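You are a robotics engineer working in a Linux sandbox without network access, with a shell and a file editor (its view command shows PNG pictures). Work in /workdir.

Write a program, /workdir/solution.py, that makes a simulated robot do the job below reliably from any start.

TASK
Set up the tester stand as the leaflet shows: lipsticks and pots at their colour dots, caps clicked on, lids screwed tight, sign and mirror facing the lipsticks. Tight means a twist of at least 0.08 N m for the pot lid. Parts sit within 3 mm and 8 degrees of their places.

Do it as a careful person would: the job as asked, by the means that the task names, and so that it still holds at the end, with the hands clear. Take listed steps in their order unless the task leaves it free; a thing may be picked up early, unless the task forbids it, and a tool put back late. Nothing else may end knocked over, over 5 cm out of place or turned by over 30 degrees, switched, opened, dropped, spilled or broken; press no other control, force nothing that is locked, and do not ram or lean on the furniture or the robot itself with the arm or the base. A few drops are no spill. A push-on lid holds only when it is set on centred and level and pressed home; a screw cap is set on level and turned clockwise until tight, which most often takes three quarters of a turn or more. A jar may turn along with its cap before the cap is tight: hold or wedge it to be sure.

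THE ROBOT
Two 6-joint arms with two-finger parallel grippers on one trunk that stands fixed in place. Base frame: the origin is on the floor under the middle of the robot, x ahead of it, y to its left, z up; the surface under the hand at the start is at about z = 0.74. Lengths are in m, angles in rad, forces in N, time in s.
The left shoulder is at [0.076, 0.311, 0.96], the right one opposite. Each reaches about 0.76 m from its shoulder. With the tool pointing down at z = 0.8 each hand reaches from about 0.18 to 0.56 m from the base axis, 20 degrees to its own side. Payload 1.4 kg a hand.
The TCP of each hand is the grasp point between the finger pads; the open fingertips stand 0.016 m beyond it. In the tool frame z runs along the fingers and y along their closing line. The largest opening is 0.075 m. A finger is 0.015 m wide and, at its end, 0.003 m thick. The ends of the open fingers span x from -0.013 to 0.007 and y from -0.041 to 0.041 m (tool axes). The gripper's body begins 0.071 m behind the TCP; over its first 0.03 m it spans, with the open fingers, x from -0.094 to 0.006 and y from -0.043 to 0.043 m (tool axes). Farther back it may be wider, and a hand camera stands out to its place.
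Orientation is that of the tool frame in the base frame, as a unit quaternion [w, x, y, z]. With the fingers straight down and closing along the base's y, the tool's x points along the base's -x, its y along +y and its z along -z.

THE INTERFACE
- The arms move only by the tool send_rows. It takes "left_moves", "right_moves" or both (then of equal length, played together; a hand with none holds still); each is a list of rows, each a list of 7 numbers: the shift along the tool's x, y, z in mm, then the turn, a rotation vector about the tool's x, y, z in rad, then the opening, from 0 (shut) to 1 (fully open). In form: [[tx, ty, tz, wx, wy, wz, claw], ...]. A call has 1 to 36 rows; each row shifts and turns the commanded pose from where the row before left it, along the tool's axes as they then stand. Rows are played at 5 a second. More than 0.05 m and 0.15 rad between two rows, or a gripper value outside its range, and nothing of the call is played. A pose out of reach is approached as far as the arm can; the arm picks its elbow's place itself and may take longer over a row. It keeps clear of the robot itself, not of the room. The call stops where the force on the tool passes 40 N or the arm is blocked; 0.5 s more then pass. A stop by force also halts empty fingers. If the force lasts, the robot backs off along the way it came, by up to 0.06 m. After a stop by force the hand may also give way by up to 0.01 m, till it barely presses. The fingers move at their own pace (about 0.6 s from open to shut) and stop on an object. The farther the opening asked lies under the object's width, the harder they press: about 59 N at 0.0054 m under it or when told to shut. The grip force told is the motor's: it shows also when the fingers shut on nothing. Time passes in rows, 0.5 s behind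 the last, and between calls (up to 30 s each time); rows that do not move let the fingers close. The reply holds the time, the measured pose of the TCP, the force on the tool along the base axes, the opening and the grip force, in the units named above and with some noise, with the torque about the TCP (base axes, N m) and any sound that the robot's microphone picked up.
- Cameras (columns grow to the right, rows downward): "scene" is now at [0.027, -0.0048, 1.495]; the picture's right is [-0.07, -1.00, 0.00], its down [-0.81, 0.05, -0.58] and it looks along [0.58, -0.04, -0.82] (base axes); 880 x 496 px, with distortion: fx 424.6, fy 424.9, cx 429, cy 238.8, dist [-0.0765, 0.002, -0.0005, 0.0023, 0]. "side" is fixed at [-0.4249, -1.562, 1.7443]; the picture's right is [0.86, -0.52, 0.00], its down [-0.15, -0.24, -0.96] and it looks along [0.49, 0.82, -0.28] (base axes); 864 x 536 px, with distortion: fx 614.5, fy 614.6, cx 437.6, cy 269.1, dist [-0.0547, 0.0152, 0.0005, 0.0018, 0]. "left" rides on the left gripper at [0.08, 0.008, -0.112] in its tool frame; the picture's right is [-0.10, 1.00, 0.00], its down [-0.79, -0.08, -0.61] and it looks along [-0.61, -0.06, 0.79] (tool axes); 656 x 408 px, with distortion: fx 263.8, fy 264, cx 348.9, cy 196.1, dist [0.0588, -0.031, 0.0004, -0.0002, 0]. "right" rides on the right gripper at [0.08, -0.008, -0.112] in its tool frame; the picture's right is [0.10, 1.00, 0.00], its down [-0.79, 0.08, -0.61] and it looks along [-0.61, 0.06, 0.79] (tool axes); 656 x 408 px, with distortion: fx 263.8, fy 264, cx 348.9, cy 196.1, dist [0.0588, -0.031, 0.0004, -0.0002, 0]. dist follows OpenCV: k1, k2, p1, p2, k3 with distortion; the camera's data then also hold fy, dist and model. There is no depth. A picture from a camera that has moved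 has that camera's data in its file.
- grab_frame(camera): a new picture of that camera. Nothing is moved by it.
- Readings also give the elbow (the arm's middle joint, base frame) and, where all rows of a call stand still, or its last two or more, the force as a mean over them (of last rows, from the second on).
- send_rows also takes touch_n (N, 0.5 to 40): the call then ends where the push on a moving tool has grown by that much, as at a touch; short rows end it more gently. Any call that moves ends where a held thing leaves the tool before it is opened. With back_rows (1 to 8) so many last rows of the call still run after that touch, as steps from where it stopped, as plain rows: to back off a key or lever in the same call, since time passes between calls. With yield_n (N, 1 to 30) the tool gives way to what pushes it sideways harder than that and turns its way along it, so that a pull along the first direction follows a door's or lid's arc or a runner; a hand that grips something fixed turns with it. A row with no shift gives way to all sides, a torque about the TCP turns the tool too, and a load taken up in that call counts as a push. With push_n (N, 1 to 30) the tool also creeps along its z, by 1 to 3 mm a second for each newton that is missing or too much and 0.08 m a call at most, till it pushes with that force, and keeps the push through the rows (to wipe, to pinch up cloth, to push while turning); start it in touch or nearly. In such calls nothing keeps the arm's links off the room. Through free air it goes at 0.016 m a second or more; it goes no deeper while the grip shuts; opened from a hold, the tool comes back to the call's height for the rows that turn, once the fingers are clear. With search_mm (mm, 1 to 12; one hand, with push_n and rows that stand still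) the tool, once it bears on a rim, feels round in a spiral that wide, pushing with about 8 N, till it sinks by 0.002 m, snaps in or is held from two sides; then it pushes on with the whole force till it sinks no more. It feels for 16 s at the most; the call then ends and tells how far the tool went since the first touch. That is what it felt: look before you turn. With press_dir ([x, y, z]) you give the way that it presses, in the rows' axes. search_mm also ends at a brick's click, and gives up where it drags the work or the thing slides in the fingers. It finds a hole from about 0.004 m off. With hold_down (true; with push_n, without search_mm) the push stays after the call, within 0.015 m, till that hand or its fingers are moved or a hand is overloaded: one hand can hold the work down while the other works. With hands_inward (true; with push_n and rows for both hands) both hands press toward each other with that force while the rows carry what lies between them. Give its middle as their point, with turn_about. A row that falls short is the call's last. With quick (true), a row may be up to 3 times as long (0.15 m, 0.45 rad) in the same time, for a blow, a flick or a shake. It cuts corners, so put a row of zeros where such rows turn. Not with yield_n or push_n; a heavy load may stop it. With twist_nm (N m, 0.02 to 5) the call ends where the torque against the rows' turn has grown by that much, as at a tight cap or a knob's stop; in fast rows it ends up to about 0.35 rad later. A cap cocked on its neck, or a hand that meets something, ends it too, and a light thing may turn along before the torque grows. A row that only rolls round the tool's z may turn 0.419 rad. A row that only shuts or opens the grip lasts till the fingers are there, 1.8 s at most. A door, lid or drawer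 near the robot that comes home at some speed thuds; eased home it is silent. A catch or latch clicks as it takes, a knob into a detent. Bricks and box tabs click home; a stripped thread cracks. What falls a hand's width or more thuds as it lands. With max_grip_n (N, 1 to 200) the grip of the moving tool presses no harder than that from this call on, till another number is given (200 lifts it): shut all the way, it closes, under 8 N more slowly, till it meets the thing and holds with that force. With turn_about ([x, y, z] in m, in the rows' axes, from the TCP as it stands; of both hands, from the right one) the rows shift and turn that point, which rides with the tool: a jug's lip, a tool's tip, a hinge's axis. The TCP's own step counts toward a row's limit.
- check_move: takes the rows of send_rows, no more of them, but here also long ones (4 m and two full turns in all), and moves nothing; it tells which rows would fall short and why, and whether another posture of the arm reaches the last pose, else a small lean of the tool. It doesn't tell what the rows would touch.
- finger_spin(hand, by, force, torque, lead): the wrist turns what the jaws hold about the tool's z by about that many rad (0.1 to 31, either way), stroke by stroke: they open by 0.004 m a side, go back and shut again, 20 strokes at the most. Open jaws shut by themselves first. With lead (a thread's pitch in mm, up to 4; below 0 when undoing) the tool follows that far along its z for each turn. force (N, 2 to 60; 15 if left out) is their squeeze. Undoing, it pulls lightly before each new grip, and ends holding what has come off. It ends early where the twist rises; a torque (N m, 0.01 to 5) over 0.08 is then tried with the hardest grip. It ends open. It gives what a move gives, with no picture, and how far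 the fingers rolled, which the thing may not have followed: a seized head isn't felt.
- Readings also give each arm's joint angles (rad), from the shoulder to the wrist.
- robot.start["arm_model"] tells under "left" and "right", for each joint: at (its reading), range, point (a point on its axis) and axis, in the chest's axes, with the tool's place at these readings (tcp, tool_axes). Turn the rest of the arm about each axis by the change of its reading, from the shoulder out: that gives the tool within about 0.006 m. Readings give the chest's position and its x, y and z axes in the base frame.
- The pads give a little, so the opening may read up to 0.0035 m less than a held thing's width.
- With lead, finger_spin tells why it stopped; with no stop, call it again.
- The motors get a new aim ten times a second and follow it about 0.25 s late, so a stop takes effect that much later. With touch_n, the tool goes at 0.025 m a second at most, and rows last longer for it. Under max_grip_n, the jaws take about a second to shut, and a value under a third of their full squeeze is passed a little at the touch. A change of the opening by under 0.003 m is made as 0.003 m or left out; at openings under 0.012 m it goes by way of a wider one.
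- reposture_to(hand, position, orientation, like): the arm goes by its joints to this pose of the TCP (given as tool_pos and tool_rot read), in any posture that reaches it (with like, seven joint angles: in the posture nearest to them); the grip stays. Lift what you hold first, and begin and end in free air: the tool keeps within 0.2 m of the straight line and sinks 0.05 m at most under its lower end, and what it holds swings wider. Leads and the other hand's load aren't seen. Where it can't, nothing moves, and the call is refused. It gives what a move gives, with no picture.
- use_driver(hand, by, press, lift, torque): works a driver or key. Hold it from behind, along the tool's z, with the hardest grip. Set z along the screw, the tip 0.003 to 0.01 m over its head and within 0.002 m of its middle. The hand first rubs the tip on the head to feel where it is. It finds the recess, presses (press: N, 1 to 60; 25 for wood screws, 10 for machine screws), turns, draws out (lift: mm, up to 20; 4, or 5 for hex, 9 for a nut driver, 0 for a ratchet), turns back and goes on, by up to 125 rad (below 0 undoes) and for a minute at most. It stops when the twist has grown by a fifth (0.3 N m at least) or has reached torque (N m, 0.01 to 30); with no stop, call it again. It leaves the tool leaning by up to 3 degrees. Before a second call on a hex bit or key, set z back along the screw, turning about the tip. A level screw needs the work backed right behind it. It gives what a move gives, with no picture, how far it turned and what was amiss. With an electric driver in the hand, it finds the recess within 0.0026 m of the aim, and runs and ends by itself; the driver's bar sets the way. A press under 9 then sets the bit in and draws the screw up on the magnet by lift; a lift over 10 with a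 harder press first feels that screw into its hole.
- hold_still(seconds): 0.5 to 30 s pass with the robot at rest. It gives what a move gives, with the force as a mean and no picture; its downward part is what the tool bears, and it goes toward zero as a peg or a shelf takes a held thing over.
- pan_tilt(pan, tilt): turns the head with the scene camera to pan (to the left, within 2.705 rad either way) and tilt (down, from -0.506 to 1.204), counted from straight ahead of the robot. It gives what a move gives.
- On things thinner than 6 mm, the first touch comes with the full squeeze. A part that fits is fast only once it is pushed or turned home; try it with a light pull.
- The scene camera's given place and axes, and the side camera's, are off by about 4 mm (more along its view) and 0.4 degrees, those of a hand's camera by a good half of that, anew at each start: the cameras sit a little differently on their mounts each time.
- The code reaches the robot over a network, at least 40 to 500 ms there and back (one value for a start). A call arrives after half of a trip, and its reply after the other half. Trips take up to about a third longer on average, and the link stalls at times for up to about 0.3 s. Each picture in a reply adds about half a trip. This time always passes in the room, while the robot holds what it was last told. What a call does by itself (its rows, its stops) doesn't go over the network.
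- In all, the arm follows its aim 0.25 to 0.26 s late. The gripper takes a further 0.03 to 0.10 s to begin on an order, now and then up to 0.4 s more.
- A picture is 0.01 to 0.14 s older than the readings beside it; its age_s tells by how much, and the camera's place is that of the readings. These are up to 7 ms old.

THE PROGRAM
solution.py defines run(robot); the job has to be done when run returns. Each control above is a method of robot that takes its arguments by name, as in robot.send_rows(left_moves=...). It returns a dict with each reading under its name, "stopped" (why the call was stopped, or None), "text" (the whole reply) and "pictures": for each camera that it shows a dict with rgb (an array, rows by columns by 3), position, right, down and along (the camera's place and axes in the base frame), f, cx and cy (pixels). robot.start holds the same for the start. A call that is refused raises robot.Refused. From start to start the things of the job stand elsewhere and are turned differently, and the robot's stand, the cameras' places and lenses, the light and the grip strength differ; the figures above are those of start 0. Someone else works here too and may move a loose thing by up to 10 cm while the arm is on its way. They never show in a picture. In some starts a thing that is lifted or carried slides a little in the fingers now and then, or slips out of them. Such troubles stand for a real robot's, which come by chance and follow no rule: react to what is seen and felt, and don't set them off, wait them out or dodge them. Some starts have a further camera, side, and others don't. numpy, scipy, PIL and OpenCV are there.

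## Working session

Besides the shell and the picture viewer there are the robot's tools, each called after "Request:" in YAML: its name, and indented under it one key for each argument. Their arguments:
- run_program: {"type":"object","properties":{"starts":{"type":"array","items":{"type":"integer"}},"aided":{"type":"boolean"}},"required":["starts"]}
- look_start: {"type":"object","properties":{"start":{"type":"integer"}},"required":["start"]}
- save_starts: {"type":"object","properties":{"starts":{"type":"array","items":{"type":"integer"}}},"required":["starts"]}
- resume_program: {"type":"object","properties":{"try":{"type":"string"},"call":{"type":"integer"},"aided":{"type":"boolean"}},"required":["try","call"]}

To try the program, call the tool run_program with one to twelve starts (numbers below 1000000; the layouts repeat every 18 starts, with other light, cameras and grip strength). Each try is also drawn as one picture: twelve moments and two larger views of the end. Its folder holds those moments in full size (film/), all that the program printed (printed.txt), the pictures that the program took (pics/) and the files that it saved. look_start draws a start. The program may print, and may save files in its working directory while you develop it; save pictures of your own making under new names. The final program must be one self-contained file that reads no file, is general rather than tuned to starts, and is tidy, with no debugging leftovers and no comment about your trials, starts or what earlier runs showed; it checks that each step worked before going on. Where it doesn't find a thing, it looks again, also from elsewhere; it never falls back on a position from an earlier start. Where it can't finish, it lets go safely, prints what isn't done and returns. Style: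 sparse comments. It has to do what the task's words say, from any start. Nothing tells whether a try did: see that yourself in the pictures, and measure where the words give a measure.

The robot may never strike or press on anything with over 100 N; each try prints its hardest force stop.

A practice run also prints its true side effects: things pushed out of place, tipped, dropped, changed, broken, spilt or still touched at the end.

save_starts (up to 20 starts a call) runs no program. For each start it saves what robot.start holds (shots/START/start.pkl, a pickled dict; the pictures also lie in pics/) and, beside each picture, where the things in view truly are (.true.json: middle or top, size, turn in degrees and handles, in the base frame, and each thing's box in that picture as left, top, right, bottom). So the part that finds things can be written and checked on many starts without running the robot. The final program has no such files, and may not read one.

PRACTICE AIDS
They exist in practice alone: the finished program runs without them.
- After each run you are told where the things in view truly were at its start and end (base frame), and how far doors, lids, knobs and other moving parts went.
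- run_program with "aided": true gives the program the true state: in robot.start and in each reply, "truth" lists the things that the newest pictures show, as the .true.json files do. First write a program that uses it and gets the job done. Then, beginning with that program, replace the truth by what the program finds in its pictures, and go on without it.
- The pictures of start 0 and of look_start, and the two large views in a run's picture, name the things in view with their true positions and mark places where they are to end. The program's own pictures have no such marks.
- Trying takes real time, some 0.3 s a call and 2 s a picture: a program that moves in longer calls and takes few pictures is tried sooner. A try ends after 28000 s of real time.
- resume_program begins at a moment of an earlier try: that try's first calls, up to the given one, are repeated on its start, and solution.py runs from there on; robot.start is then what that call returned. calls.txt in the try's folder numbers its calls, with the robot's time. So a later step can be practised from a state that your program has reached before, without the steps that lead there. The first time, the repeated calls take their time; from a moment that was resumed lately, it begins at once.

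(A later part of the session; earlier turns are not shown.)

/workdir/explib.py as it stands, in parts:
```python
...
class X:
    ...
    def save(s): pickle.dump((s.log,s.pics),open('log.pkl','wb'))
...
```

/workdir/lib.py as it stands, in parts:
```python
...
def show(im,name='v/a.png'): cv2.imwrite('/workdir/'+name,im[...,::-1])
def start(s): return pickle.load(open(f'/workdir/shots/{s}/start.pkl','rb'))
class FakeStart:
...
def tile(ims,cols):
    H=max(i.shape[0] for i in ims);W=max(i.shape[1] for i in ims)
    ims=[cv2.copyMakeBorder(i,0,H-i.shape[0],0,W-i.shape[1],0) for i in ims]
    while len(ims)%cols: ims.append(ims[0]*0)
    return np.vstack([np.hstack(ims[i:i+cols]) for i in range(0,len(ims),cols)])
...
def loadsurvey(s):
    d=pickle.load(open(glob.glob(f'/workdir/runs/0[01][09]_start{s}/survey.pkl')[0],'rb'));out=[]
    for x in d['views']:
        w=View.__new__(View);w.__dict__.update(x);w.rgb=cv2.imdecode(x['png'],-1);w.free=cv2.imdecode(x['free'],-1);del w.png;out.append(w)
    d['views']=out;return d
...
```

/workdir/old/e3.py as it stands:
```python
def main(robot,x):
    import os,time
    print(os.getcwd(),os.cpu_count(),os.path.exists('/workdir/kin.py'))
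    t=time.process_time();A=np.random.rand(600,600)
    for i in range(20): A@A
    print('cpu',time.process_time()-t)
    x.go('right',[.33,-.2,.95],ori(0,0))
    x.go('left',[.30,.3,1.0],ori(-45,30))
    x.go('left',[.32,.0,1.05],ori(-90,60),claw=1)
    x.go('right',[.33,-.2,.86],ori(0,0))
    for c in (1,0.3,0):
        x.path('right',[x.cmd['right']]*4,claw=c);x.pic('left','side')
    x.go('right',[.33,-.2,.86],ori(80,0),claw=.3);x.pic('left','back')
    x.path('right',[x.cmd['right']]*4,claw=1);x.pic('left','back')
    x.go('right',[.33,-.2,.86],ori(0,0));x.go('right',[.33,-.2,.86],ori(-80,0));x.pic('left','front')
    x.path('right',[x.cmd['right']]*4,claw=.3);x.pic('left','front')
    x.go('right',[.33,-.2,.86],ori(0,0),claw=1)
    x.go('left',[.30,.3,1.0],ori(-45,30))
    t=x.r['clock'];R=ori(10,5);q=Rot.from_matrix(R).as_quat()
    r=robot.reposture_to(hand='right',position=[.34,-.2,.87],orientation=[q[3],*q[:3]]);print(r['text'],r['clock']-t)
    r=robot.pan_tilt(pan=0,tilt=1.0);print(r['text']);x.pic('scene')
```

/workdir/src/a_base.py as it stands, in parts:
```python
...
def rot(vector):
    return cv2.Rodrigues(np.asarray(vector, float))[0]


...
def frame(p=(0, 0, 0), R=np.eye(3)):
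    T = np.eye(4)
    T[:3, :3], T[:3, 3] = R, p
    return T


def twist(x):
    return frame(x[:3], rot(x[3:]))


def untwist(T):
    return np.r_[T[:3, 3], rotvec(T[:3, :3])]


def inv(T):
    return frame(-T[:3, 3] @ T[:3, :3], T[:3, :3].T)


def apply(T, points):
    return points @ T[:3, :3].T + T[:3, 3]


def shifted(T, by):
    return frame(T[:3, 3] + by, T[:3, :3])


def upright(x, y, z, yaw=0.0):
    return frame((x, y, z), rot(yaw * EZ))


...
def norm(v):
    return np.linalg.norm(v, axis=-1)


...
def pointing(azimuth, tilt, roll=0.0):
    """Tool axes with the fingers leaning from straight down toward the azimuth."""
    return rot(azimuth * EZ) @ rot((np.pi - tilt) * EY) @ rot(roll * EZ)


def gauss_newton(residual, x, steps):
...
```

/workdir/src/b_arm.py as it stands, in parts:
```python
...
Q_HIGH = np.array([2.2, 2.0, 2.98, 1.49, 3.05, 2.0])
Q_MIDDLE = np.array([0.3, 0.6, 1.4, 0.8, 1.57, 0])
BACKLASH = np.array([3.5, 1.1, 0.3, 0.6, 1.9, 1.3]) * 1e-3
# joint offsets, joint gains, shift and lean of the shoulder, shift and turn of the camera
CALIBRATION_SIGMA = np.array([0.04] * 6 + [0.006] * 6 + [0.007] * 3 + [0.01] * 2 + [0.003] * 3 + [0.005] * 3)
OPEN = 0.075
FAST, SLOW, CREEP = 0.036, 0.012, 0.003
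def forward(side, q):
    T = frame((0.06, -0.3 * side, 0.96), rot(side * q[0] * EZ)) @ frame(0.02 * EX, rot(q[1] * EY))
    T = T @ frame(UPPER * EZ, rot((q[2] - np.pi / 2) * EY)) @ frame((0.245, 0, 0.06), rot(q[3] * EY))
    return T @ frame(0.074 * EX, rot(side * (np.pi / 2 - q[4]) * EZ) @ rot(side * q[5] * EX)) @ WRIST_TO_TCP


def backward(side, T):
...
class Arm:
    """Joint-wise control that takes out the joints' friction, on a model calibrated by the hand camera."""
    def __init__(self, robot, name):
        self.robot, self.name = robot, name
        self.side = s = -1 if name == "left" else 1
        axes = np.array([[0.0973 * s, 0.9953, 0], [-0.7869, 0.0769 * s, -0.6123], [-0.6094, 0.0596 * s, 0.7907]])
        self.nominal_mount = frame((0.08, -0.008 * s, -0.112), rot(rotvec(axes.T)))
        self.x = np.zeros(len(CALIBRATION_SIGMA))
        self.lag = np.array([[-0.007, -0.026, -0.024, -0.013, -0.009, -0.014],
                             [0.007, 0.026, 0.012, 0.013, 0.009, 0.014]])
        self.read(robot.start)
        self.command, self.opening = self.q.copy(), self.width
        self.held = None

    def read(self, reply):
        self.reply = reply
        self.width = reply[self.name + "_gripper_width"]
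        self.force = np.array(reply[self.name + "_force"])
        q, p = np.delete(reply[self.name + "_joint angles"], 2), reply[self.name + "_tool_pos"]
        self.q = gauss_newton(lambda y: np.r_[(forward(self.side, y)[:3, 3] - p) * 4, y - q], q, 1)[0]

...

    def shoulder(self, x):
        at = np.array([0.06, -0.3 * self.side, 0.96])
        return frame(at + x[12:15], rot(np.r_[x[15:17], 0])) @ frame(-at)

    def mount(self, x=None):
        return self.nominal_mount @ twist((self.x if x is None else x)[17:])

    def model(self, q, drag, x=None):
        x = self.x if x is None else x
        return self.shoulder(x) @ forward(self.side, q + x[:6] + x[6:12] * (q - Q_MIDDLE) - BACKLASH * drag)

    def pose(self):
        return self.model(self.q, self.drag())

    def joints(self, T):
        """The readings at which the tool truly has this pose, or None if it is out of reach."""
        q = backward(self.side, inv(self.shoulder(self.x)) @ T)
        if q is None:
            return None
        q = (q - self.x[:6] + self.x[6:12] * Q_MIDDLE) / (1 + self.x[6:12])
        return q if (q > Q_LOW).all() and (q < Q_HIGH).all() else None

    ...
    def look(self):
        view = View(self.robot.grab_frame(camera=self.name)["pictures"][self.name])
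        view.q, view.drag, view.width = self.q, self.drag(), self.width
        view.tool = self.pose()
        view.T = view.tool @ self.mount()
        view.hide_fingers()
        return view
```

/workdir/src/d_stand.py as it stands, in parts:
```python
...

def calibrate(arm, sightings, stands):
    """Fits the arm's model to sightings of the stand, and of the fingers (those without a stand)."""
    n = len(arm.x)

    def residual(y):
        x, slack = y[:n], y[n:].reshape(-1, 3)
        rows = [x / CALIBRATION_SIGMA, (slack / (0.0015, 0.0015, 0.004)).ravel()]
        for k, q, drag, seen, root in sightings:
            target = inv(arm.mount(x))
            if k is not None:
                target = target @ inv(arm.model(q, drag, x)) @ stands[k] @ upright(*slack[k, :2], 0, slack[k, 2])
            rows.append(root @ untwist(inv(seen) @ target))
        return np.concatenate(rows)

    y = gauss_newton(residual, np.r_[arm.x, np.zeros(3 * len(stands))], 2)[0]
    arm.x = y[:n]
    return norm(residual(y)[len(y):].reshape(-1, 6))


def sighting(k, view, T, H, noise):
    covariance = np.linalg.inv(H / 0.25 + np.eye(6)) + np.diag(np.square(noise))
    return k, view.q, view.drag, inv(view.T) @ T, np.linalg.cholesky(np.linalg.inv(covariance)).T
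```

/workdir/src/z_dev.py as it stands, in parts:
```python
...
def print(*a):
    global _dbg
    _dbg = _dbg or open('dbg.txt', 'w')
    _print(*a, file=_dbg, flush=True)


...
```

```bash
cd /workdir; cat src/g_job.py src/z_dev.py; cat exp/e3.py; cat lib.py; cat build.sh
```

```text
# ---------------------------------------------------------------- the job

SAFE = TABLE + 0.135
WORK = upright(0.345, -0.025, TABLE, -np.pi / 2)
LOOSE = (0.05, 0.05, 0.05, 0.2, 0.2, 0.2)
# azimuth from the arm's own direction, tilt, roll (degrees), distance, place along the stand
SIGHTS = ((0, 10, 0, 0.16, 0), (0, 10, 55, 0.13, 0.05), (25, 25, -40, 0.13, -0.05), (-25, 25, -70, 0.13, 0.04),
          (0, 35, 20, 0.17, -0.03), (-10, -10, 0, 0.11, 0))


class Cell:
    """The robot and what it knows of the table."""

    def __init__(self, robot):
        self.robot = robot
        self.left, self.right = Arm(robot, "left"), Arm(robot, "right")
        self.active = None
        self.head = np.eye(4)
        self.stand = None
        self.stands, self.sightings = [], {self.left: [], self.right: []}
        self.fixed = [ROBOT_PLATE]
        self.parts = []

    def use(self, arm):
        if self.active not in (None, arm):
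            self.park(self.active)
        self.active = arm

    def raised(self, arm, T, height=SAFE):
        """Joints for T lifted until hand and load pass over everything, and drawn in where reach demands it."""
        points = hand_points(arm.opening)
        if arm.held:
            points = np.vstack([points, apply(arm.hold, arm.held.corners())])
        T = shifted(T, max(0, height - apply(T, points)[:, 2].min()) * EZ)
        inward = unit(np.r_[(0.06, -0.3 * arm.side) - T[:2, 3], 0])
        for back in np.arange(0, 0.2, 0.01):
            q = arm.joints(shifted(T, inward * back))
            if q is not None:
                return q
        return arm.joints(T) if arm.joints(T) is not None else None

    def route(self, arm, T):
        goal = arm.joints(T)
        if goal is None:
            raise Setback("a pose is out of reach")
        up, over = self.raised(arm, arm.pose()), self.raised(arm, T)
        up, over = arm.q if up is None else up, goal if over is None else over
        count = int(np.abs(over - up).max() / 0.4) + 1
        across = [self.raised(arm, arm.model(up + (over - up) * i / count, 0)) for i in range(1, count)]
        path = [arm.q]
        for q in [up, *across, over, goal]:
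            if q is not None and np.abs(q - path[-1]).max() > 0.012:
                path.append(q)
        return path[1:-1] + [goal]

    def travel(self, arm, T, step=FAST):
        self.use(arm)
        stopped = arm.drive(self.route(arm, T), step)
        if stopped:
            raise Setback("the arm was stopped on its way: " + stopped)

    def park(self, arm):
        self.active = arm
        self.travel(arm, frame((0.24, -0.52 * arm.side, 0.97), pointing(-0.8 * arm.side, 0.1)))
        self.active = None

    def overview(self):
        if self.active:
            self.park(self.active)
        view = View(self.robot.grab_frame(camera="scene")["pictures"]["scene"])
        view.T = self.head @ view.T
        return view

    def locate_stand(self):
        for _ in range(3):
            T = find_stand(self.overview())
            if T is not None:
                self.stand = flattened(T)
                if self.head is not None and not self.stands:
                    self.head = self.stand @ inv(T) @ self.head
                return self.stand
        raise Setback("the stand is not to be seen")

    def facing(self, arm, target, azimuth=0.0, tilt=0.0, roll=0.0, distance=0.13):
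        """A reachable pose from which the hand camera sees the target clear of the fingers."""
        radial = heading(target - (0.06, -0.3 * arm.side, 0))
        for more in np.radians(np.arange(0, 50, 5)):
            R = pointing(radial + azimuth, tilt + more, roll)
            T = frame(target - R[:, 2] * distance, R)
            points = apply(T, hand_points(arm.opening))
            T = shifted(T, max(0, SAFE - points[:, 2].min()) * EZ)
            if arm.joints(T) is not None and clearance(apply(T, hand_points(arm.opening)), self.fixed) > 0.015:
                return T
        return None

    def sight_stand(self, arm, sights):
        """Looks at the stand from several sides and calibrates the arm on it."""
        self.stands.append(self.stand)
        k, sightings = len(self.stands) - 1, self.sightings[arm]
        for azimuth, tilt, roll, distance, along in sights:
            target = apply(self.stand, np.array([along, 0, 0.03]))
            T = self.facing(arm, target, *np.radians((azimuth, tilt, roll)), distance)
            if T is None:
                continue
            self.travel(arm, T)
            view = arm.look()
            seen, H, share = fit_stand(view, self.stand, LOOSE, 55 if len(sightings) < 3 else 24)
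            if share > 0.6:
                sightings.append(sighting(k, view, seen, H, (3e-4, 3e-4, 3e-4, 1e-3, 1e-3, 1e-3)))
                misfit = calibrate(arm, sightings, self.stands)
                print(arm.name, round(share, 2), (untwist(inv(self.stand) @ seen) * 1e3).round(1), misfit.round(1))

    def sight_fingers(self, arm):
        view = arm.look()
        seen, H, share = fit_fingers(view)
        print("fingers", share, (untwist(inv(view.tool) @ seen) * 1e3).round(1))
        if share > 0.6:
            self.sightings[arm].append(sighting(None, view, seen, H, (2e-4, 2e-4, 2e-4, 5e-3, 5e-3, 5e-3)))
            calibrate(arm, self.sightings[arm], self.stands)

    def see_stand(self, view):
        """The stand's pose in this view's own terms, or None if it is not where it was."""
        for slide in (0, 12):
            T, _, share = fit_stand(view, self.stand, (0.004, 0.004, 0.001, 0.003, 0.003, 0.02), slide)
            if share > 0.6:
                self.stand = flattened(T)
                return T
        return None

    def stand_grips(self):
        """Tool poses in the stand's frame, with the opening to come in with and the width of the grip."""
        for tilt in np.radians((0, 10, 20, 30)):
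            for azimuth in (np.pi / 2, -np.pi / 2):
                yield tilt, (-2, POCKET_Y), pointing(azimuth, tilt), 0.046, 0.0264
            for azimuth, x in itertools.product((0, np.pi), POCKETS[1:]):
                yield tilt + 0.2, (x, POCKET_Y + 2), pointing(azimuth, tilt), 0.058, 0.0462

    def stand_paths(self, goal):
        turn = wrap(heading(goal[:3, 0]) - heading(self.stand[:3, 0]))
        for turn in {turn, turn - np.sign(turn) * 2 * np.pi if abs(turn) > 2.6 else turn}:
            for share, first in itertools.product((1, 0.75, 0.5), (0.2, 0.5, 0.75)):
                yield 2 * (1 - share) * abs(turn), [
                    upright(*(self.stand[:3, 3] + (goal - self.stand)[:3, 3] * min(t, 1)),
                            heading(self.stand[:3, 0]) + share * turn * np.clip((t - first) / (1 - first), 0, 1))
                    for t in np.linspace(0, 1, 9)]

    def shift_stand(self, arm, goal):
        outline = box_edge(-140, 140, -75, 75, 14, 1, 24, 12)[:, :3]
        obstacles = self.fixed + [part.solid() for part in self.parts]
        options = []
        for cost, path in self.stand_paths(goal):
            cost += 30 * (0.03 - min(clearance(apply(T, outline), obstacles) for T in path[2:]))
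            for awkward, (x, y), R, opening, width in self.stand_grips():
                grip = frame(np.array([x, y, DECK + 4]) * MM - R @ (0, 0, 0.015), R)
                poses = [shifted(path[0] @ grip, 0.04 * EZ)] + [T @ grip for T in path]
                if all(arm.joints(T) is not None for T in poses):
                    gap = min(clearance(apply(T, hand_points(opening)), self.fixed) for T in poses[1::4])
                    options.append((cost + awkward + 50 * (0.03 - gap), path, grip, opening, width))
        if not options:
            raise Setback("the stand is out of reach")
        cost, path, grip, opening, width = min(options, key=lambda option: option[0])
        print("stand grip", cost, grip[:3, 3], np.degrees(np.arccos(-grip[2, 2])), width)
        arm.opening = opening
        self.travel(arm, shifted(self.stand @ grip, 0.04 * EZ))
        for height in (0.022, 0):
            seen = self.see_stand(arm.look())
            if seen is None or norm(seen[:2, 3] - path[0][:2, 3]) > 0.015:
                raise Setback("the stand has been moved")
            print("seen", (untwist(inv(path[0]) @ seen) * 1e3).round(1))
            print("miss", arm.settle(shifted(seen @ grip, height * EZ), tolerance=1 * MM) * 1e3)
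        if abs(arm.grip(0) - width) > 0.005:
            arm.grip(opening)
            raise Setback("the grip missed the stand")
        print("width", arm.width)
        arm.line(shifted(arm.pose(), 0.016 * EZ))
        print("lifted", arm.force, (untwist(inv(seen) @ fit_stand(arm.look(), shifted(seen, 0.016 * EZ), LOOSE, 12)[0]) * 1e3).round(1))
        arm.move([shifted(T @ grip, 0.016 * EZ) for T in path[1:]], 0.02)
        print("carried", arm.force, (untwist(inv(path[-1]) @ fit_stand(arm.look(), shifted(path[-1], 0.016 * EZ), LOOSE, 12)[0]) * 1e3).round(1))
        arm.line(shifted(path[-1] @ grip, -1 * MM * EZ))
        arm.grip(opening)
        arm.line(shifted(arm.pose(), 0.04 * EZ))
        self.stand = path[-1]


_print, _dbg = print, None


def print(*a):
    global _dbg
    _dbg = _dbg or open('dbg.txt', 'w')
    _print(*a, file=_dbg, flush=True)


class Recorder:
    """Development only: keeps every call and reply."""
    def __init__(s, robot):
        s.robot, s.Refused, s.log = robot, robot.Refused, []
        s.start = robot.start
        s.truth = robot.start.get('truth')
        s.log.append(('start', {}, s.pack(robot.start)))
    def pack(s, r):
        r = dict(r)
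        r['pictures'] = {c: {**p, 'rgb': cv2.imencode('.png', p['rgb'])[1]} for c, p in (r.get('pictures') or {}).items() if c != 'side'}
        return r
    def __getattr__(s, name):
        def call(**k):
            r = getattr(s.robot, name)(**k)
            s.log.append((name, k, s.pack(r)))
            if r.get('truth') and k.get('camera') == 'scene': s.truth = r['truth']
            s.clock = r.get('clock', getattr(s, 'clock', 0))
            if r.get('stopped'): print('STOPPED', len(s.log) - 1, r['stopped'])
            if 'out of reach' in r['text']: print('SHORT', len(s.log) - 1, [l for l in r['text'].split('\n') if 'out of reach' in l][0][55:])
            for line in r['text'].split('\n'):
                if 'sound' in line or 'hear' in line: print('SOUND', len(s.log) - 1, line)
            return r
        return call


_run = run


def run(robot):
    import pickle, traceback, time
    np.set_printoptions(precision=4, suppress=True, linewidth=170)
    rec = Recorder(robot)
    try:
        _run(rec)
    except Exception:
        print(traceback.format_exc()); _print(traceback.format_exc()[-600:])
    finally:
        print('cpu', round(time.process_time()), 'calls', len(rec.log))
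        pickle.dump(rec.log, open('log.pkl', 'wb'))
SURVEY = ((-0.24, 0.0, 0, 0), (-0.1, 0.04, 25, 0), (-0.08, -0.08, -20, 0), (0.02, -0.07, 20, 0), (0.03, 0.06, -25, 0), (0.1, -0.03, 0, 15))
def run(robot):
    import pickle
    c=Cell(robot)
    for arm in (c.left,c.right):
        arm.anchor();arm.opening=OPEN;c.park(arm)
    robot.pan_tilt(pan=-0.08,tilt=1.0)
    c.locate_stand()
    scene=c.overview();mats=find_mats(scene);views=[scene]
    for arm,mat in zip((c.left,c.right),mats):
        c.travel(arm,frame((.3,-.25*arm.side,.93),pointing(0,-.15)));c.sight_fingers(arm)
        c.sight_stand(arm,SIGHTS[:5])
        for dx,dy,az,tilt in SURVEY:
            T=c.facing(arm,mat[:3,3]+(dx,-dy*arm.side,.01),np.radians(az)*arm.side,np.radians(tilt),0,.15)
            if T is None: print('none');continue
            c.travel(arm,T);views.append(arm.look())
    c.park(arm)
    pickle.dump(dict(stand=c.stand,truth=robot.truth,x=[c.left.x,c.right.x],views=[{**{k:a for k,a in v.__dict__.items() if k!='rgb'},'png':cv2.imencode('.png',v.rgb)[1],'free':cv2.imencode('.png',v.free)[1]} for v in views]),open('survey.pkl','wb'))
import glob,pickle,time,sys,os,json
for _f in sorted(glob.glob('/workdir/src/[a-y]_*.py')): exec(compile(open(_f).read(),_f,'exec'))
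np.set_printoptions(precision=4,suppress=True,linewidth=170)
def show(im,name='v/a.png'): cv2.imwrite('/workdir/'+name,im[...,::-1])
def start(s): return pickle.load(open(f'/workdir/shots/{s}/start.pkl','rb'))
class FakeStart:
    def __init__(s,st): s.start=st
def dots(im,uv,z,col=(0,255,0),r=1):
    for u in uv.reshape(-1,2): cv2.circle(im,tuple(int(a) for a in ((u+.5)*z-.5).round()),r,col,-1)
def zoom(im,z): return cv2.resize(im,None,fx=z,fy=z,interpolation=cv2.INTER_CUBIC)
def tile(ims,cols):
    H=max(i.shape[0] for i in ims);W=max(i.shape[1] for i in ims)
    ims=[cv2.copyMakeBorder(i,0,H-i.shape[0],0,W-i.shape[1],0) for i in ims]
    while len(ims)%cols: ims.append(ims[0]*0)
    return np.vstack([np.hstack(ims[i:i+cols]) for i in range(0,len(ims),cols)])
def loadlog(run):
    return pickle.load(open(glob.glob(f'/workdir/runs/{run}*/log.pkl')[0],'rb'))
def unpack(r):
    r=dict(r);r['pictures']={c:{**p,'rgb':cv2.imdecode(p['rgb'],-1)} for c,p in r['pictures'].items()};return r
def commands(log):
    """yields index, hand, list of commanded joints per row, reading after"""
    cmd={};arms={h:Arm(FakeStart(log[0][2]),h) for h in ('left','right')}
    for i,(name,k,r) in enumerate(log):
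        if name=='reposture_to':
            cmd[k['hand']]=frame(k['position'],Rotation.from_quat(np.roll(k['orientation'],-1)).as_matrix());arms[k['hand']].read(r)
        if name=='send_rows':
            h='left' if 'left_moves' in k else 'right';a=arms[h];qs=[backward(a.side,cmd[h])];q0=a.q
            for row in k[h+'_moves']:
                cmd[h]=cmd[h]@twist(np.array(row[:6])*[1e-3,1e-3,1e-3,1,1,1]);qs.append(backward(a.side,cmd[h]))
            a.read(r);yield i,h,np.array(qs),q0,a.q,r
def loadviews(s=None):
    out=[]
    for d in pickle.load(open('/workdir/views.pkl','rb')):
        if s is not None and d['s']!=s: continue
        w=View.__new__(View);w.__dict__.update(d);w.rgb=cv2.imdecode(d['png'],-1);w.free=cv2.imdecode(d['free'],-1);del w.png;out.append(w)
    return out
def things(s): return json.load(open(f'/workdir/shots/{s}/pics/000_scene.true.json'))['things']
def truepose(t,h=None):
    h=h or t['size'][2];R=rot(np.radians(t['yaw'])*EZ)@rot(np.radians(t['tilt'])*EY)
    return frame(np.array(t['centre'])-R[:,2]*h/2,R)
def sceneview(s):
    """scene view with its pose corrected on the true boxes"""
    v=View(start(s)['pictures']['scene']);P=[];U=[]
    for t in things(s):
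        if 'box' in t and t['tilt']==0 and t['name'] in('tester lipstick','cream pot','swab cup','tester mirror','tester sign','tester stand'):
            C=np.array(list(itertools.product((-.5,.5),repeat=3)))*t['size']@rot(np.radians(t['yaw'])*EZ).T+t['centre'];P.append(C);b=t['box'];U.append([(b[0]+b[2])/2,(b[1]+b[3])/2])
    P=np.array(P);T0=v.T.copy()
    def res(x):
        v.T=T0@twist(x);u=v.project(P);return np.r_[((u.min(1)+u.max(1))/2-U).ravel(),x/([.012]*3+[.014]*3)]
    x,_=gauss_newton(res,np.zeros(6),3);res(x);return v
def loadsurvey(s):
    d=pickle.load(open(glob.glob(f'/workdir/runs/0[01][09]_start{s}/survey.pkl')[0],'rb'));out=[]
    for x in d['views']:
        w=View.__new__(View);w.__dict__.update(x);w.rgb=cv2.imdecode(x['png'],-1);w.free=cv2.imdecode(x['free'],-1);del w.png;out.append(w)
    d['views']=out;return d
class Replay:
    """serves a recorded log again; calls must come in the same order"""
    class Refused(Exception): pass
    def __init__(s,log): s.log=log;s.i=0;s.start=unpack(log[0][2]);s.truth=None
    def __getattr__(s,name):
        def call(**k):
            s.i+=1
            if s.i>=len(s.log) or s.log[s.i][0]!=name: raise EOFError((s.i,name))
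            r=unpack(s.log[s.i][2]);s.truth=r.get('truth',s.truth);return r
        return call
def handviews(log):
    """hand views of a log with joints and drag"""
    arms={h:Arm(FakeStart(log[0][2]),h) for h in ('left','right')};st={}
    for i,h,qs,q0,q1,r in commands(log): st[i]=(h,qs[-1],r)
    for i,(name,k,r) in enumerate(log):
        if i in st: a=arms[st[i][0]];a.read(r);a.command=st[i][1]
        if name=='grab_frame' and k['camera'] in arms:
            a=arms[k['camera']];a.robot=type('R',(),{'grab_frame':lambda s,camera,r=r:unpack(r)})();yield i,a
#!/bin/bash
# build.sh [experiment file]: assembles solution.py
cd /workdir; cat src/[a-y]_*.py $1 src/z_dev.py > solution.py; python -c "import ast;ast.parse(open('solution.py').read())"
```

View /workdir/start0/pics/000_scene.png

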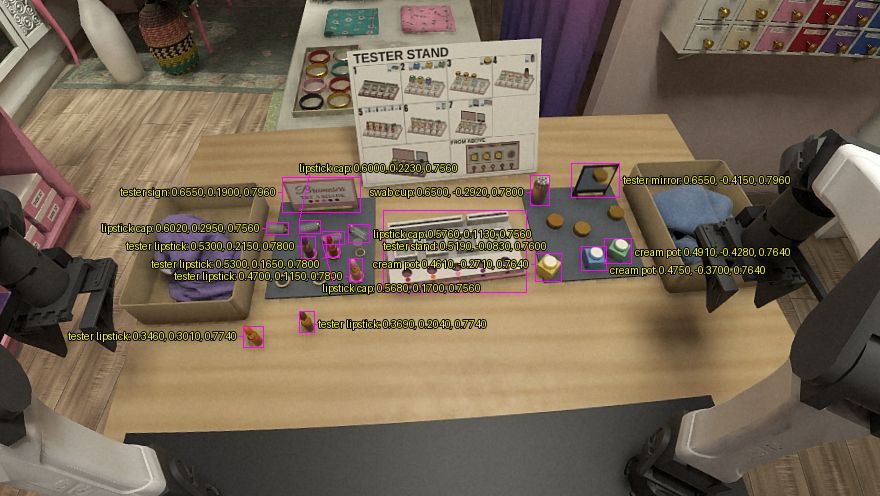

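```bash
cd /workdir; cat t2.py; ls; python -c "
from lib import *
d=loadsurvey(0)
show(tile([v.rgb for v in d['views'][1:7]],3))
for t in d['truth']: print(t)
"
```

```text
from lib import *
out=pickle.load(open('sightings.pkl','rb'));st=FakeStart(start(0))
for (s,h),(S,sg) in out.items():
    a=Arm(st,h)
    for _ in range(2): m=calibrate(a,sg,[S])
    print(s,h[0],m.round(0).astype(int),(a.x[:17]*1e3).round().astype(int))
build.sh
colours.pkl
dims.py
exp
explib.py
kin.py
lib.py
mont.py
old
pics
runs
shots
sightings.pkl
solution.py
src
standfit.pkl
standfit.py
standfit2.pkl
start0
t.py
t2.py
v
views.pkl
vis0.py
{'name': 'tester stand', 'centre': [0.519, -0.083, 0.76], 'size': [0.28, 0.15, 0.04], 'yaw': -86.0, 'tilt': 0, 'foot_top_z': [0.74, 0.78]}
{'name': 'tester lipstick', 'centre': [0.53, 0.165, 0.78], 'size': [0.019, 0.019, 0.068], 'yaw': -90.0, 'tilt': 0, 'foot_top_z': [0.746, 0.814]}
{'name': 'tester lipstick', 'centre': [0.346, 0.301, 0.774], 'size': [0.019, 0.019, 0.068], 'yaw': 80.0, 'tilt': 0, 'foot_top_z': [0.74, 0.808]}
{'name': 'tester lipstick', 'centre': [0.47, 0.115, 0.78], 'size': [0.019, 0.019, 0.068], 'yaw': -90.0, 'tilt': 0, 'foot_top_z': [0.746, 0.814]}
{'name': 'tester lipstick', 'centre': [0.53, 0.215, 0.78], 'size': [0.019, 0.019, 0.068], 'yaw': -90.0, 'tilt': 0, 'foot_top_z': [0.746, 0.814]}
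{'name': 'tester lipstick', 'centre': [0.369, 0.204, 0.774], 'size': [0.019, 0.019, 0.068], 'yaw': 170.0, 'tilt': 0, 'foot_top_z': [0.74, 0.808]}
{'name': 'cream pot', 'centre': [0.491, -0.428, 0.764], 'size': [0.036, 0.036, 0.036], 'yaw': 50.0, 'tilt': 0, 'foot_top_z': [0.746, 0.782]}
{'name': 'cream pot', 'centre': [0.461, -0.271, 0.764], 'size': [0.036, 0.036, 0.036], 'yaw': 135.0, 'tilt': 0, 'foot_top_z': [0.746, 0.782]}
{'name': 'cream pot', 'centre': [0.475, -0.37, 0.764], 'size': [0.036, 0.036, 0.036], 'yaw': -90.0, 'tilt': 0, 'foot_top_z': [0.746, 0.782]}
{'name': 'swab cup', 'centre': [0.65, -0.292, 0.78], 'size': [0.034, 0.034, 0.069], 'yaw': -179.0, 'tilt': 0, 'foot_top_z': [0.746, 0.815]}
{'name': 'tester sign', 'centre': [0.655, 0.19, 0.796], 'size': [0.15, 0.004, 0.1], 'yaw': -90.0, 'tilt': 0, 'foot_top_z': [0.746, 0.846]}
{'name': 'tester mirror', 'centre': [0.655, -0.415, 0.796], 'size': [0.08, 0.004, 0.1], 'yaw': -90.0, 'tilt': 0, 'foot_top_z': [0.746, 0.846]}
{'name': 'lipstick cap', 'centre': [0.602, 0.295, 0.756], 'size': [0.02, 0.02, 0.043], 'yaw': 79.0, 'tilt': 90, 'foot_top_z': [0.746, 0.766]}
{'name': 'lipstick cap', 'centre': [0.6, 0.223, 0.756], 'size': [0.02, 0.02, 0.043], 'yaw': 100.0, 'tilt': 90, 'foot_top_z': [0.746, 0.766]}
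{'name': 'lipstick cap', 'centre': [0.568, 0.17, 0.756], 'size': [0.02, 0.02, 0.043], 'yaw': -78.0, 'tilt': 90, 'foot_top_z': [0.746, 0.766]}
{'name': 'lipstick cap', 'centre': [0.576, 0.113, 0.756], 'size': [0.02, 0.02, 0.043], 'yaw': -125.0, 'tilt': 90, 'foot_top_z': [0.746, 0.766]}
```

View /workdir/v/a.png

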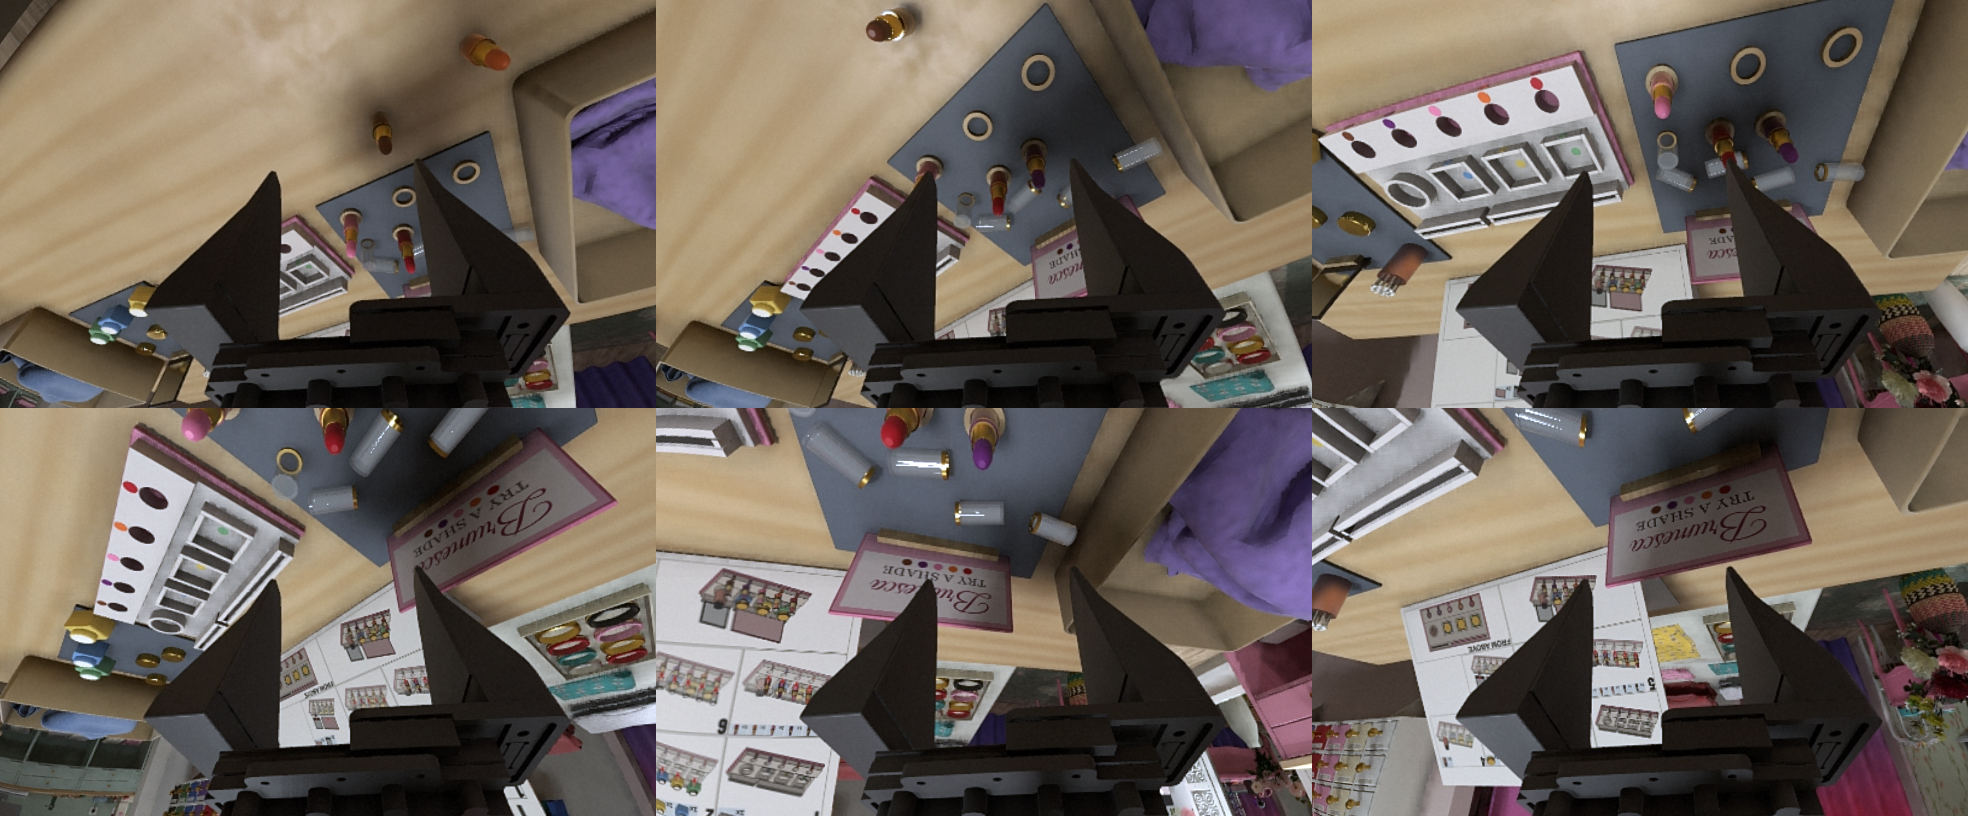

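```bash
cd /workdir; time python t2.py
```

```text
0 l [2 3 2 2 2 3 3 5 4 4] [-16  16  -6  33 -34  34   2   1  -4  -8  -5   0   2  -2  -3   8 -21]
0 r [2 3 2 2 3 2 3 2 3 3] [  0  15  -3 -43 -12 -11  -1  10   2  -5  -6   3 -14  -4  -2  -4 -23]
1 l [2 2 2 4 4 1 4 3 3 5] [ -4  15 -54  -7 -20  41  -2   4  -4 -10   0   2 -13   3  -6   9  -9]
1 r [2 4 2 1 2 2 3 3 5 5] [ 11  12 -25  67  15  18  -3  10   4  -6   3   0  10  -3  -9  -2 -13]
2 l [2 4 3 2 3 4 3 3 7 3] [-10  10 -42 108 -17 -16   2   7   0 -13  -1   3  12  -3 -13  12 -16]
2 r [2 2 3 2 2 2 2 1 4 3] [  9   7  -7  40  19 -25   0   6   0  -5  -1   2   9  -1  -4  -2 -12]
3 l [3 8 6 4 5 3 3 7 4 4] [ 10  22 -47  86  18 -56  -4  12   5  -5  -1   5  15  -1 -12   4 -23]
3 r [2 3 2 3 4 2 4 4 5 6] [ -5   8  -6  30  -4  50  -2   3  -2  -7  -1   5  11  -1  -2  -5 -10]
4 l [1 1 1 2 4 2 2 2 1] [ -6   8  -1  17 -15  30   1   0  -1  -4  -2   2   7  -3   2   9  -7]
4 r [2 3 3 2 2 1 1 3 4 1] [  4  24  -1 -12 -13  46  -2   3  -1  -6   4   1   3 -10  -1   0 -27]
5 l [ 1 26 20  3  9 12  6 12  8  5] [ -6 -30 -86 166   0 -37  10  56  25   9  -3   6  25  -8 -39  22 -25]
5 r [2 5 4 1 2 3 3 3 8 6] [ 11  -1 -26 109  28   4  -1  13   3  -5   2   5  29  -2 -12  -3  -5]
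6 l [2 3 4 2 4 3 3 2 7 3] [-16   1  -7   8 -40 -16   4   5  -7  -7  -7   2   5   6  -5   4 -15]
6 r [2 3 2 2 1 1 1 1 2 2] [ 14  23  -4 -18  30   8  -3   4  -1  -8   3   0   3   5  -2   5 -25]
7 l [2 2 3 2 2 3 2 6 5 1] [ -4  -3  -4  51  -1   8   0   0  -9 -12  -2   3  10   8  -6   5 -11]
7 r [2 3 3 2 3 1 2 2 5 3] [  1   6  -5  29  -4   9  -2   8   1  -7  -5   4   6   9  -5  -3 -15]
8 l [2 3 1 2 2 3 5 3 4 2] [ -1  22 -15  -8  19  40  -2   4   1 -11  -1   2 -10  -2   1   6 -17]
8 r [2 2 2 2 2 2 2 3 2 3] [ 15   9   9 -10  28 -12  -1   3  -2  -5  -2   1  -3  -1  -1  -3 -19]
9 l [2 4 2 2 2 4 2 5 6 1] [-28  20 -21  54 -68 -63  -1   1  -3  -7  -2   4   4  -2  -2  14 -12]
9 r [2 2 4 2 3 1 2 3 4 5] [  6  12  -8 -44  -6  64  -5   5  -1  -7  -4   4 -13  -5   2  -6  -9]
10 l [2 2 2 2 2 2 2 3 2 2] [ -9  14  -7 -10 -30  -8   1   3  -3  -8  -4   1   1   1   0   7 -16]
10 r [2 2 3 1 2 2 3 2 3 2] [ -5  -4 -19 -34 -14  14  -1  10  -4 -11  -6   2  -9   0  -6  -3  -7]
11 l [2 3 3 2 4 3 3 3 5 2 4] [ -5  10   4  24 -17  16   2  -1  -7 -10  -4   5  -3   8  -2   2 -17]
11 r [1 3 2 1 3 2 3 4 3] [  9  20 -11  34   9  49  -5   4   0  -7  -1   3  -2   3  -3   0 -19]
12 l [1 2 1 2 4 3 2 5 3 2] [ 13  15 -17  14  59 -29   1   6   0  -5   2   5   5  -7  -2   4 -18]
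12 r [2 3 3 3 6 2 2 2 7 5] [ -6  15 -18  39 -19 -31  -3  11   4  -3  11   5  11  -2  -7  -1 -19]
13 l [1 3 2 2 2 2 2 1 3 1] [  7  25 -11 -10   2  -7   0   5  -1  -6  -3   2   0  -3   1   7 -26]
13 r [1 3 2 1 2 1 2 2 4 2] [ -1  13   7 -16   9  -5  -3   3   2  -1  -4   1  -1  -4   2  -1 -14]
14 l [2 2 2 2 3 2 1 4 2 2] [  1  14 -13 -16  -5 -11   0   3  -3  -8  -3   4  -4  -2   2   8 -12]
14 r [1 5 2 2 4 2 2 3 4 3] [ -5  12 -18  28 -13   9  -4   5   4  -1   4   2   2  -5  -2   3  -3]
15 l [1 3 2 3 3 2 2 2 2 3] [ -6  10   7 -15  -7  41   3   3  -4  -8  -8   1  -9   6   0   3 -19]
15 r [2 3 1 2 3 2 2 2 2 2] [ -5   7   1 -14 -36  41   0   1  -6 -10  -2   2  -6   0   1  -4 -11]
16 l [2 3 2 1 2 3 3 3 2] [ -1  12   7 -40  11 -46   0  -2  -1  -4  -5   3  -9  -3   4   7 -15]
16 r [3 4 3 2 2 1 1 2 7 4] [ -2  11 -24  75 -25 -52  -3   9   5  -2   0   3   9  -2  -9   1 -10]
17 l [1 2 1 3 4 2 2 2 3 2] [ 25   6   1 -39  59  39   2   4  -3  -4  -6   2 -16  -3   1  10 -13]
17 r [ 5 17  7  7  7  5  6 11 17 34] [   0   -3 -124  223   30   26   -1   46   17  -20    7    4    7   -2  -39    7   -1]
real	0m13.118s
user	0m13.246s
sys	0m0.064s
```

```bash
cd /workdir; cat > t3.py <<'E'
from lib import *
out=pickle.load(open('sightings.pkl','rb'));st=FakeStart(start(0))
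bad={(5,'left'),(17,'right')}
def fit(a,sg,S,sig,mean,model):
    n=len(sig)
    def residual(y):
        x,slack=y[:n],y[n:]
        rows=[(x-mean)/sig,slack/(.0015,.0015,.004)]
        for k,q,drag,seen,root in sg:
            target=inv(a.mount(x[:23]))
            if k is not None: target=target@inv(model(a,q,drag,x))@S@upright(*slack[:2],0,slack[2])
            rows.append(root@untwist(inv(seen)@target))
        return np.concatenate(rows)
    y,J=gauss_newton(residual,np.r_[mean,0,0,0],3)
    r=residual(y)
    ev=r@r+np.linalg.slogdet((J*np.r_[sig,.0015,.0015,.004]).T@(J*np.r_[sig,.0015,.0015,.004]))[1]
    return y[:n],ev,norm(r[len(y):].reshape(-1,6))
base=lambda a,q,d,x:a.model(q,d,x[:23])
tool=lambda a,q,d,x:a.model(q,d,x[:23])@twist(x[23:29])
S0=CALIBRATION_SIGMA
V={'base':(S0,base),'tool':(np.r_[S0,[.004]*3,[.04]*3],tool),'toolrot':(np.r_[S0,[.0005]*3,[.04]*3],tool),
 'tool small joints':(np.r_[[.012]*6,S0[6:],[.004]*3,[.05]*3],tool)}
if __name__=='__main__':
  for name,(sig,m) in V.items():
    X=[];E=[]
    for (s,h),(S,sg) in out.items():
        if (s,h) in bad: continue
        x,ev,mis=fit(Arm(st,h),sg,S,sig,sig*0,m);X.append(x);E.append(ev)
    X=np.array(X)*1e3
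    print(name,np.mean(E).round(1));print(X.mean(0).round().astype(int));print(X.std(0).round().astype(int))
E
time python t3.py
```

```text
base 221.3
[  0  12 -11  15  -3   5  -1   5  -1  -7  -2   3   1  -1  -3   3 -15   0   0   0  -2   2   1]
[10  7 15 41 26 33  2  4  3  3  4  2 10  4  4  5  6  1  2  3  2  3  2]
tool 227.6
[ -1  13 -12  13  -3   2  -1   5   0  -4   3   3   1  -1  -5   3 -15   0   0   0   0   0   0  -1   0  -2  -2  -1   2]
[10  8 14 40 26 18  2  3  3  3  5  2 10  4  4  5  6  1  2  3  1  1  1  0  1  1  3  2 16]
toolrot 227.2
[ -1  11 -12  15  -3   6  -1   5  -1  -6  -1   3   1  -1  -4   3 -15   0   0   0   0   0   0  -1   0  -1  -2  -2  -1]
[10  8 14 41 26 28  2  4  3  3  4  2 10  4  4  5  6  1  2  3  1  1  1  0  0  0  3  2  8]
tool small joints 233.4
[ -1  11  -8  10  -3   0  -1   3  -2  -4   3   3   1  -1  -5   3 -14   0   0   0   0   0   0  -1   0  -3  -2  -1   4]
[ 9  7  9 31 26  2  2  4  3  3  5  2  9  4  3  6  6  1  2  3  1  1  1  0  1  1  3  2 31]
real	0m42.195s
user	0m42.209s
sys	0m0.105s
```

```bash
cd /workdir; cat > t4.py <<'E'
from t3 import *
sig=np.r_[.02,.02,.03,.07,.04,.045,[.008]*6,[.02]*3,[.02]*2,[.003]*3,[.005]*3]
X=[];H=[]
for (s,h),(S,sg) in out.items():
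    if (s,h) in bad: continue
    x,ev,mis=fit(Arm(st,h),sg,S,sig,sig*0,base);X.append(x);H.append(1 if h=='right' else -1)
X=np.array(X);H=np.array(H)
np.save('calX.npy',np.c_[X,H])
for sd in(-1,1): print(sd,(X[H==sd].mean(0)*1e3).round().astype(int));print((X[H==sd].std(0)*1e3).round().astype(int))
# tcp error at several poses
for p in ((.26,.46,.96),(.35,.2,.8),(.45,.2,.8),(.5,.2,.78),(.35,.05,.8),(.45,0,.85)):
    E=[]
    for x,sd in zip(X,H):
        a=Arm(st,'right' if sd>0 else 'left');T=frame((p[0],-sd*p[1],p[2]),pointing(0,0));q=backward(sd,T)
        e=(a.model(q,0,x)[:3,3]-T[:3,3])*(1,-sd,1);E.append(e)
    E=np.array(E)*1e3;print(p,E.mean(0).round(1),E.std(0).round(1))
E
time python t4.py
```

```text
-1 [ -3  11 -13  17  -5   0   1   4  -3  -8  -3   3   0   0  -3   7 -16   0   0   0  -3   1   2]
[11  7 18 43 32 34  2  5  4  3  3  1 10  5  6  3  5  1  2  3  2  3  2]
1 [  3  10 -11  18   0  10  -2   8   1  -6   0   3   3  -1  -4  -2 -14   0   1   0  -2   3   0]
[ 7  7 12 44 19 31  1  5  4  3  5  2 11  5  4  3  7  1  1  3  2  3  2]
(0.26, 0.46, 0.96) [ 1.6 -0.1  1.6] [5.4 6.  2. ]
(0.35, 0.2, 0.8) [2.8 0.9 0.4] [5.8 5.1 1.2]
(0.45, 0.2, 0.8) [2.1 1.  0.5] [5.6 5.  1.2]
(0.5, 0.2, 0.78) [1.7 1.2 0.1] [5.4 5.  1.3]
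(0.35, 0.05, 0.8) [ 2.5  1.6 -1.3] [6.1 6.9 1.2]Traceback (most recent call last):
  File "/workdir/t4.py", line 15, in <module>
    e=(a.model(q,0,x)[:3,3]-T[:3,3])*(1,-sd,1);E.append(e)
       ~~~~~~~^^^^^^^
  File "/workdir/src/b_arm.py", line 72, in model
    return self.shoulder(x) @ forward(self.side, q + x[:6] + x[6:12] * (q - Q_MIDDLE) - BACKLASH * drag)
                                                 ~~^~~~~~~
TypeError: unsupported operand type(s) for +: 'NoneType' and 'float'

real	0m7.736s
user	0m7.882s
sys	0m0.048s
```

```bash
cd /workdir; python - <<'E'
import re
p='src/b_arm.py';s=open(p).read()
s=s.replace('''# joint offsets, joint gains, shift and lean of the shoulder, shift and turn of the camera
CALIBRATION_SIGMA = np.array([0.04] * 6 + [0.006] * 6 + [0.007] * 3 + [0.01] * 2 + [0.003] * 3 + [0.005] * 3)
''','''# joint offsets, joint gains, shift of the tool, lean of the shoulder, shift and turn of the camera
CALIBRATION_MEAN = np.array([0, 10, -10, 8, 0, 0, 0, 6, -1, -7, -1, 3, 2, 0, 0, 2, -15, 0, 0, 0, -2, 2, 1]) * 1e-3
CALIBRATION_SIGMA = np.array([12, 10, 18, 48, 32, 36, 4, 6, 5, 4, 5, 3, 6, 6, 2, 7, 7, 2, 3, 3, 4, 4, 4]) * 1e-3
''')
s=s.replace('''        self.x = np.zeros(len(CALIBRATION_SIGMA))
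''','''        self.tune(CALIBRATION_MEAN)
''')
a=s.index('    def shoulder(self, x)');b=s.index('    def pose(self)')
s=s[:a]+'''    def tune(self, x):
        lean, middle = frame(R=rot(np.r_[x[15:17], 0])), forward(self.side, Q_MIDDLE)[:3, 3]
        self.shoulder = shifted(lean, middle + x[12:15] - apply(lean, forward(self.side, Q_MIDDLE + x[:6])[:3, 3]))
        self.x, self.mount = x, self.nominal_mount @ twist(x[17:])

    def model(self, q, drag):
        return self.shoulder @ forward(self.side, q + self.x[:6] + self.x[6:12] * (q - Q_MIDDLE) - BACKLASH * drag)

'''+s[b:]
s=s.replace('inv(self.shoulder(self.x))','inv(self.shoulder)').replace('self.mount()','self.mount')
s=s.replace('Q_MIDDLE = np.array([0.3, 0.6, 1.4, 0.8, 1.57, 0])','Q_MIDDLE = np.array([0.3, 0.65, 1.4, 0.9, 1.57, 0])')
open(p,'w').write(s)
p='src/d_stand.py';s=open(p).read()
a=s.index('def calibrate');b=s.index('def sighting')
s=s[:a]+'''def calibrate(arm, sightings, stands):
    """Fits the arm's model to sightings of the stand, and of the fingers (those without a stand)."""
    n, trust = len(arm.x), np.ones(len(sightings))

    def residual(y):
        arm.tune(y[:n])
        slack = y[n:].reshape(-1, 3)
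        rows = [(arm.x - CALIBRATION_MEAN) / CALIBRATION_SIGMA, (slack / (0.0015, 0.0015, 0.004)).ravel()]
        for weight, (k, q, drag, seen, root) in zip(trust, sightings):
            target = inv(arm.mount)
            if k is not None:
                target = target @ inv(arm.model(q, drag)) @ stands[k] @ upright(*slack[k, :2], 0, slack[k, 2])
            rows.append(weight * root @ untwist(inv(seen) @ target))
        return np.concatenate(rows)

    y = np.r_[arm.x, np.zeros(3 * len(stands))]
    for step in range(5):
        y = gauss_newton(residual, y, 1)[0]
        misfit = norm(residual(y)[len(y):].reshape(-1, 6)) / trust
        if step:
            if misfit.max() < 7:
                break
            trust = 1 / (1 + (misfit / 7) ** 4) ** 0.5
    return misfit


'''+s[b:]
open(p,'w').write(s)
E
cat > t2.py <<'E'
from lib import *
out=pickle.load(open('sightings.pkl','rb'));st=FakeStart(start(0));X=[]
print(forward(1,Q_MIDDLE))
for (s,h),(S,sg) in out.items():
    a=Arm(st,h)
    for _ in range(2): m=calibrate(a,sg,[S])
    X.append(a.x)
    if m.max()>6: print(s,h[0],m.round(0).astype(int),(a.x[:17]*1e3).round().astype(int))
print((np.mean(X,0)*1e3).round().astype(int));print((np.std(X,0)*1e3).round().astype(int))
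E
time python t2.py
```

```text
[[-0.9379 -0.2957  0.1817  0.4683]
 [-0.2901  0.9553  0.057  -0.1736]
 [-0.1904  0.0008 -0.9817  0.8662]
 [ 0.      0.      0.      1.    ]]
2 l [ 2  3  3  2  3  2  2  2 10  3] [ -7   7 -31 101 -17 -16   4   8  -1 -13  -2   2   1   4  -2  11 -18]
3 l [ 2 10  8  3  5  2  2  8  3  3] [  8   9 -33  82  18 -58  -2  11  -1  -8  -1   4   9   3  -1   5 -21]
5 l [ 2 62  3  2  3  2  2  9  4  3] [ -5  17 -24  62  11 -48  -2   3   0 -13  -3   3  12   1  -1   7 -20]
5 r [1 4 2 2 2 3 2 3 9 6] [ 12   1 -21 105  28   3  -1  11   1  -5   0   4  12  -7  -3  -1  -7]
6 l [2 3 4 2 4 3 3 2 7 3] [-14   3 -10  10 -40 -15   4   7  -5  -7  -7   2   7   7   2   3 -16]
12 r [2 3 3 3 6 2 1 2 7 5] [ -4  14 -19  42 -19 -32  -2  12   4  -5   9   5   8  -4  -1   0 -19]
16 r [3 3 3 2 3 1 1 2 7 3] [ -1   9 -24  78 -25 -52  -3  10   4  -4  -1   3  -1  -4  -3   2 -10]
17 r [ 1  4  2  2  3  2  3  1  8 64] [ 10  14 -23 106  20  29  -6   4   1  -6  -2   0  -9 -10  -4   3 -11]
[  0  11 -13  22  -1   4  -1   7   0  -7  -2   3   1   0   0   3 -15   0   0   0  -3   2   1]
[ 9  5 12 42 26 34  2  3  3  3  3  1  5  5  2  5  5  1  2  3  2  3  2]
real	0m15.847s
user	0m15.841s
sys	0m0.109s
```

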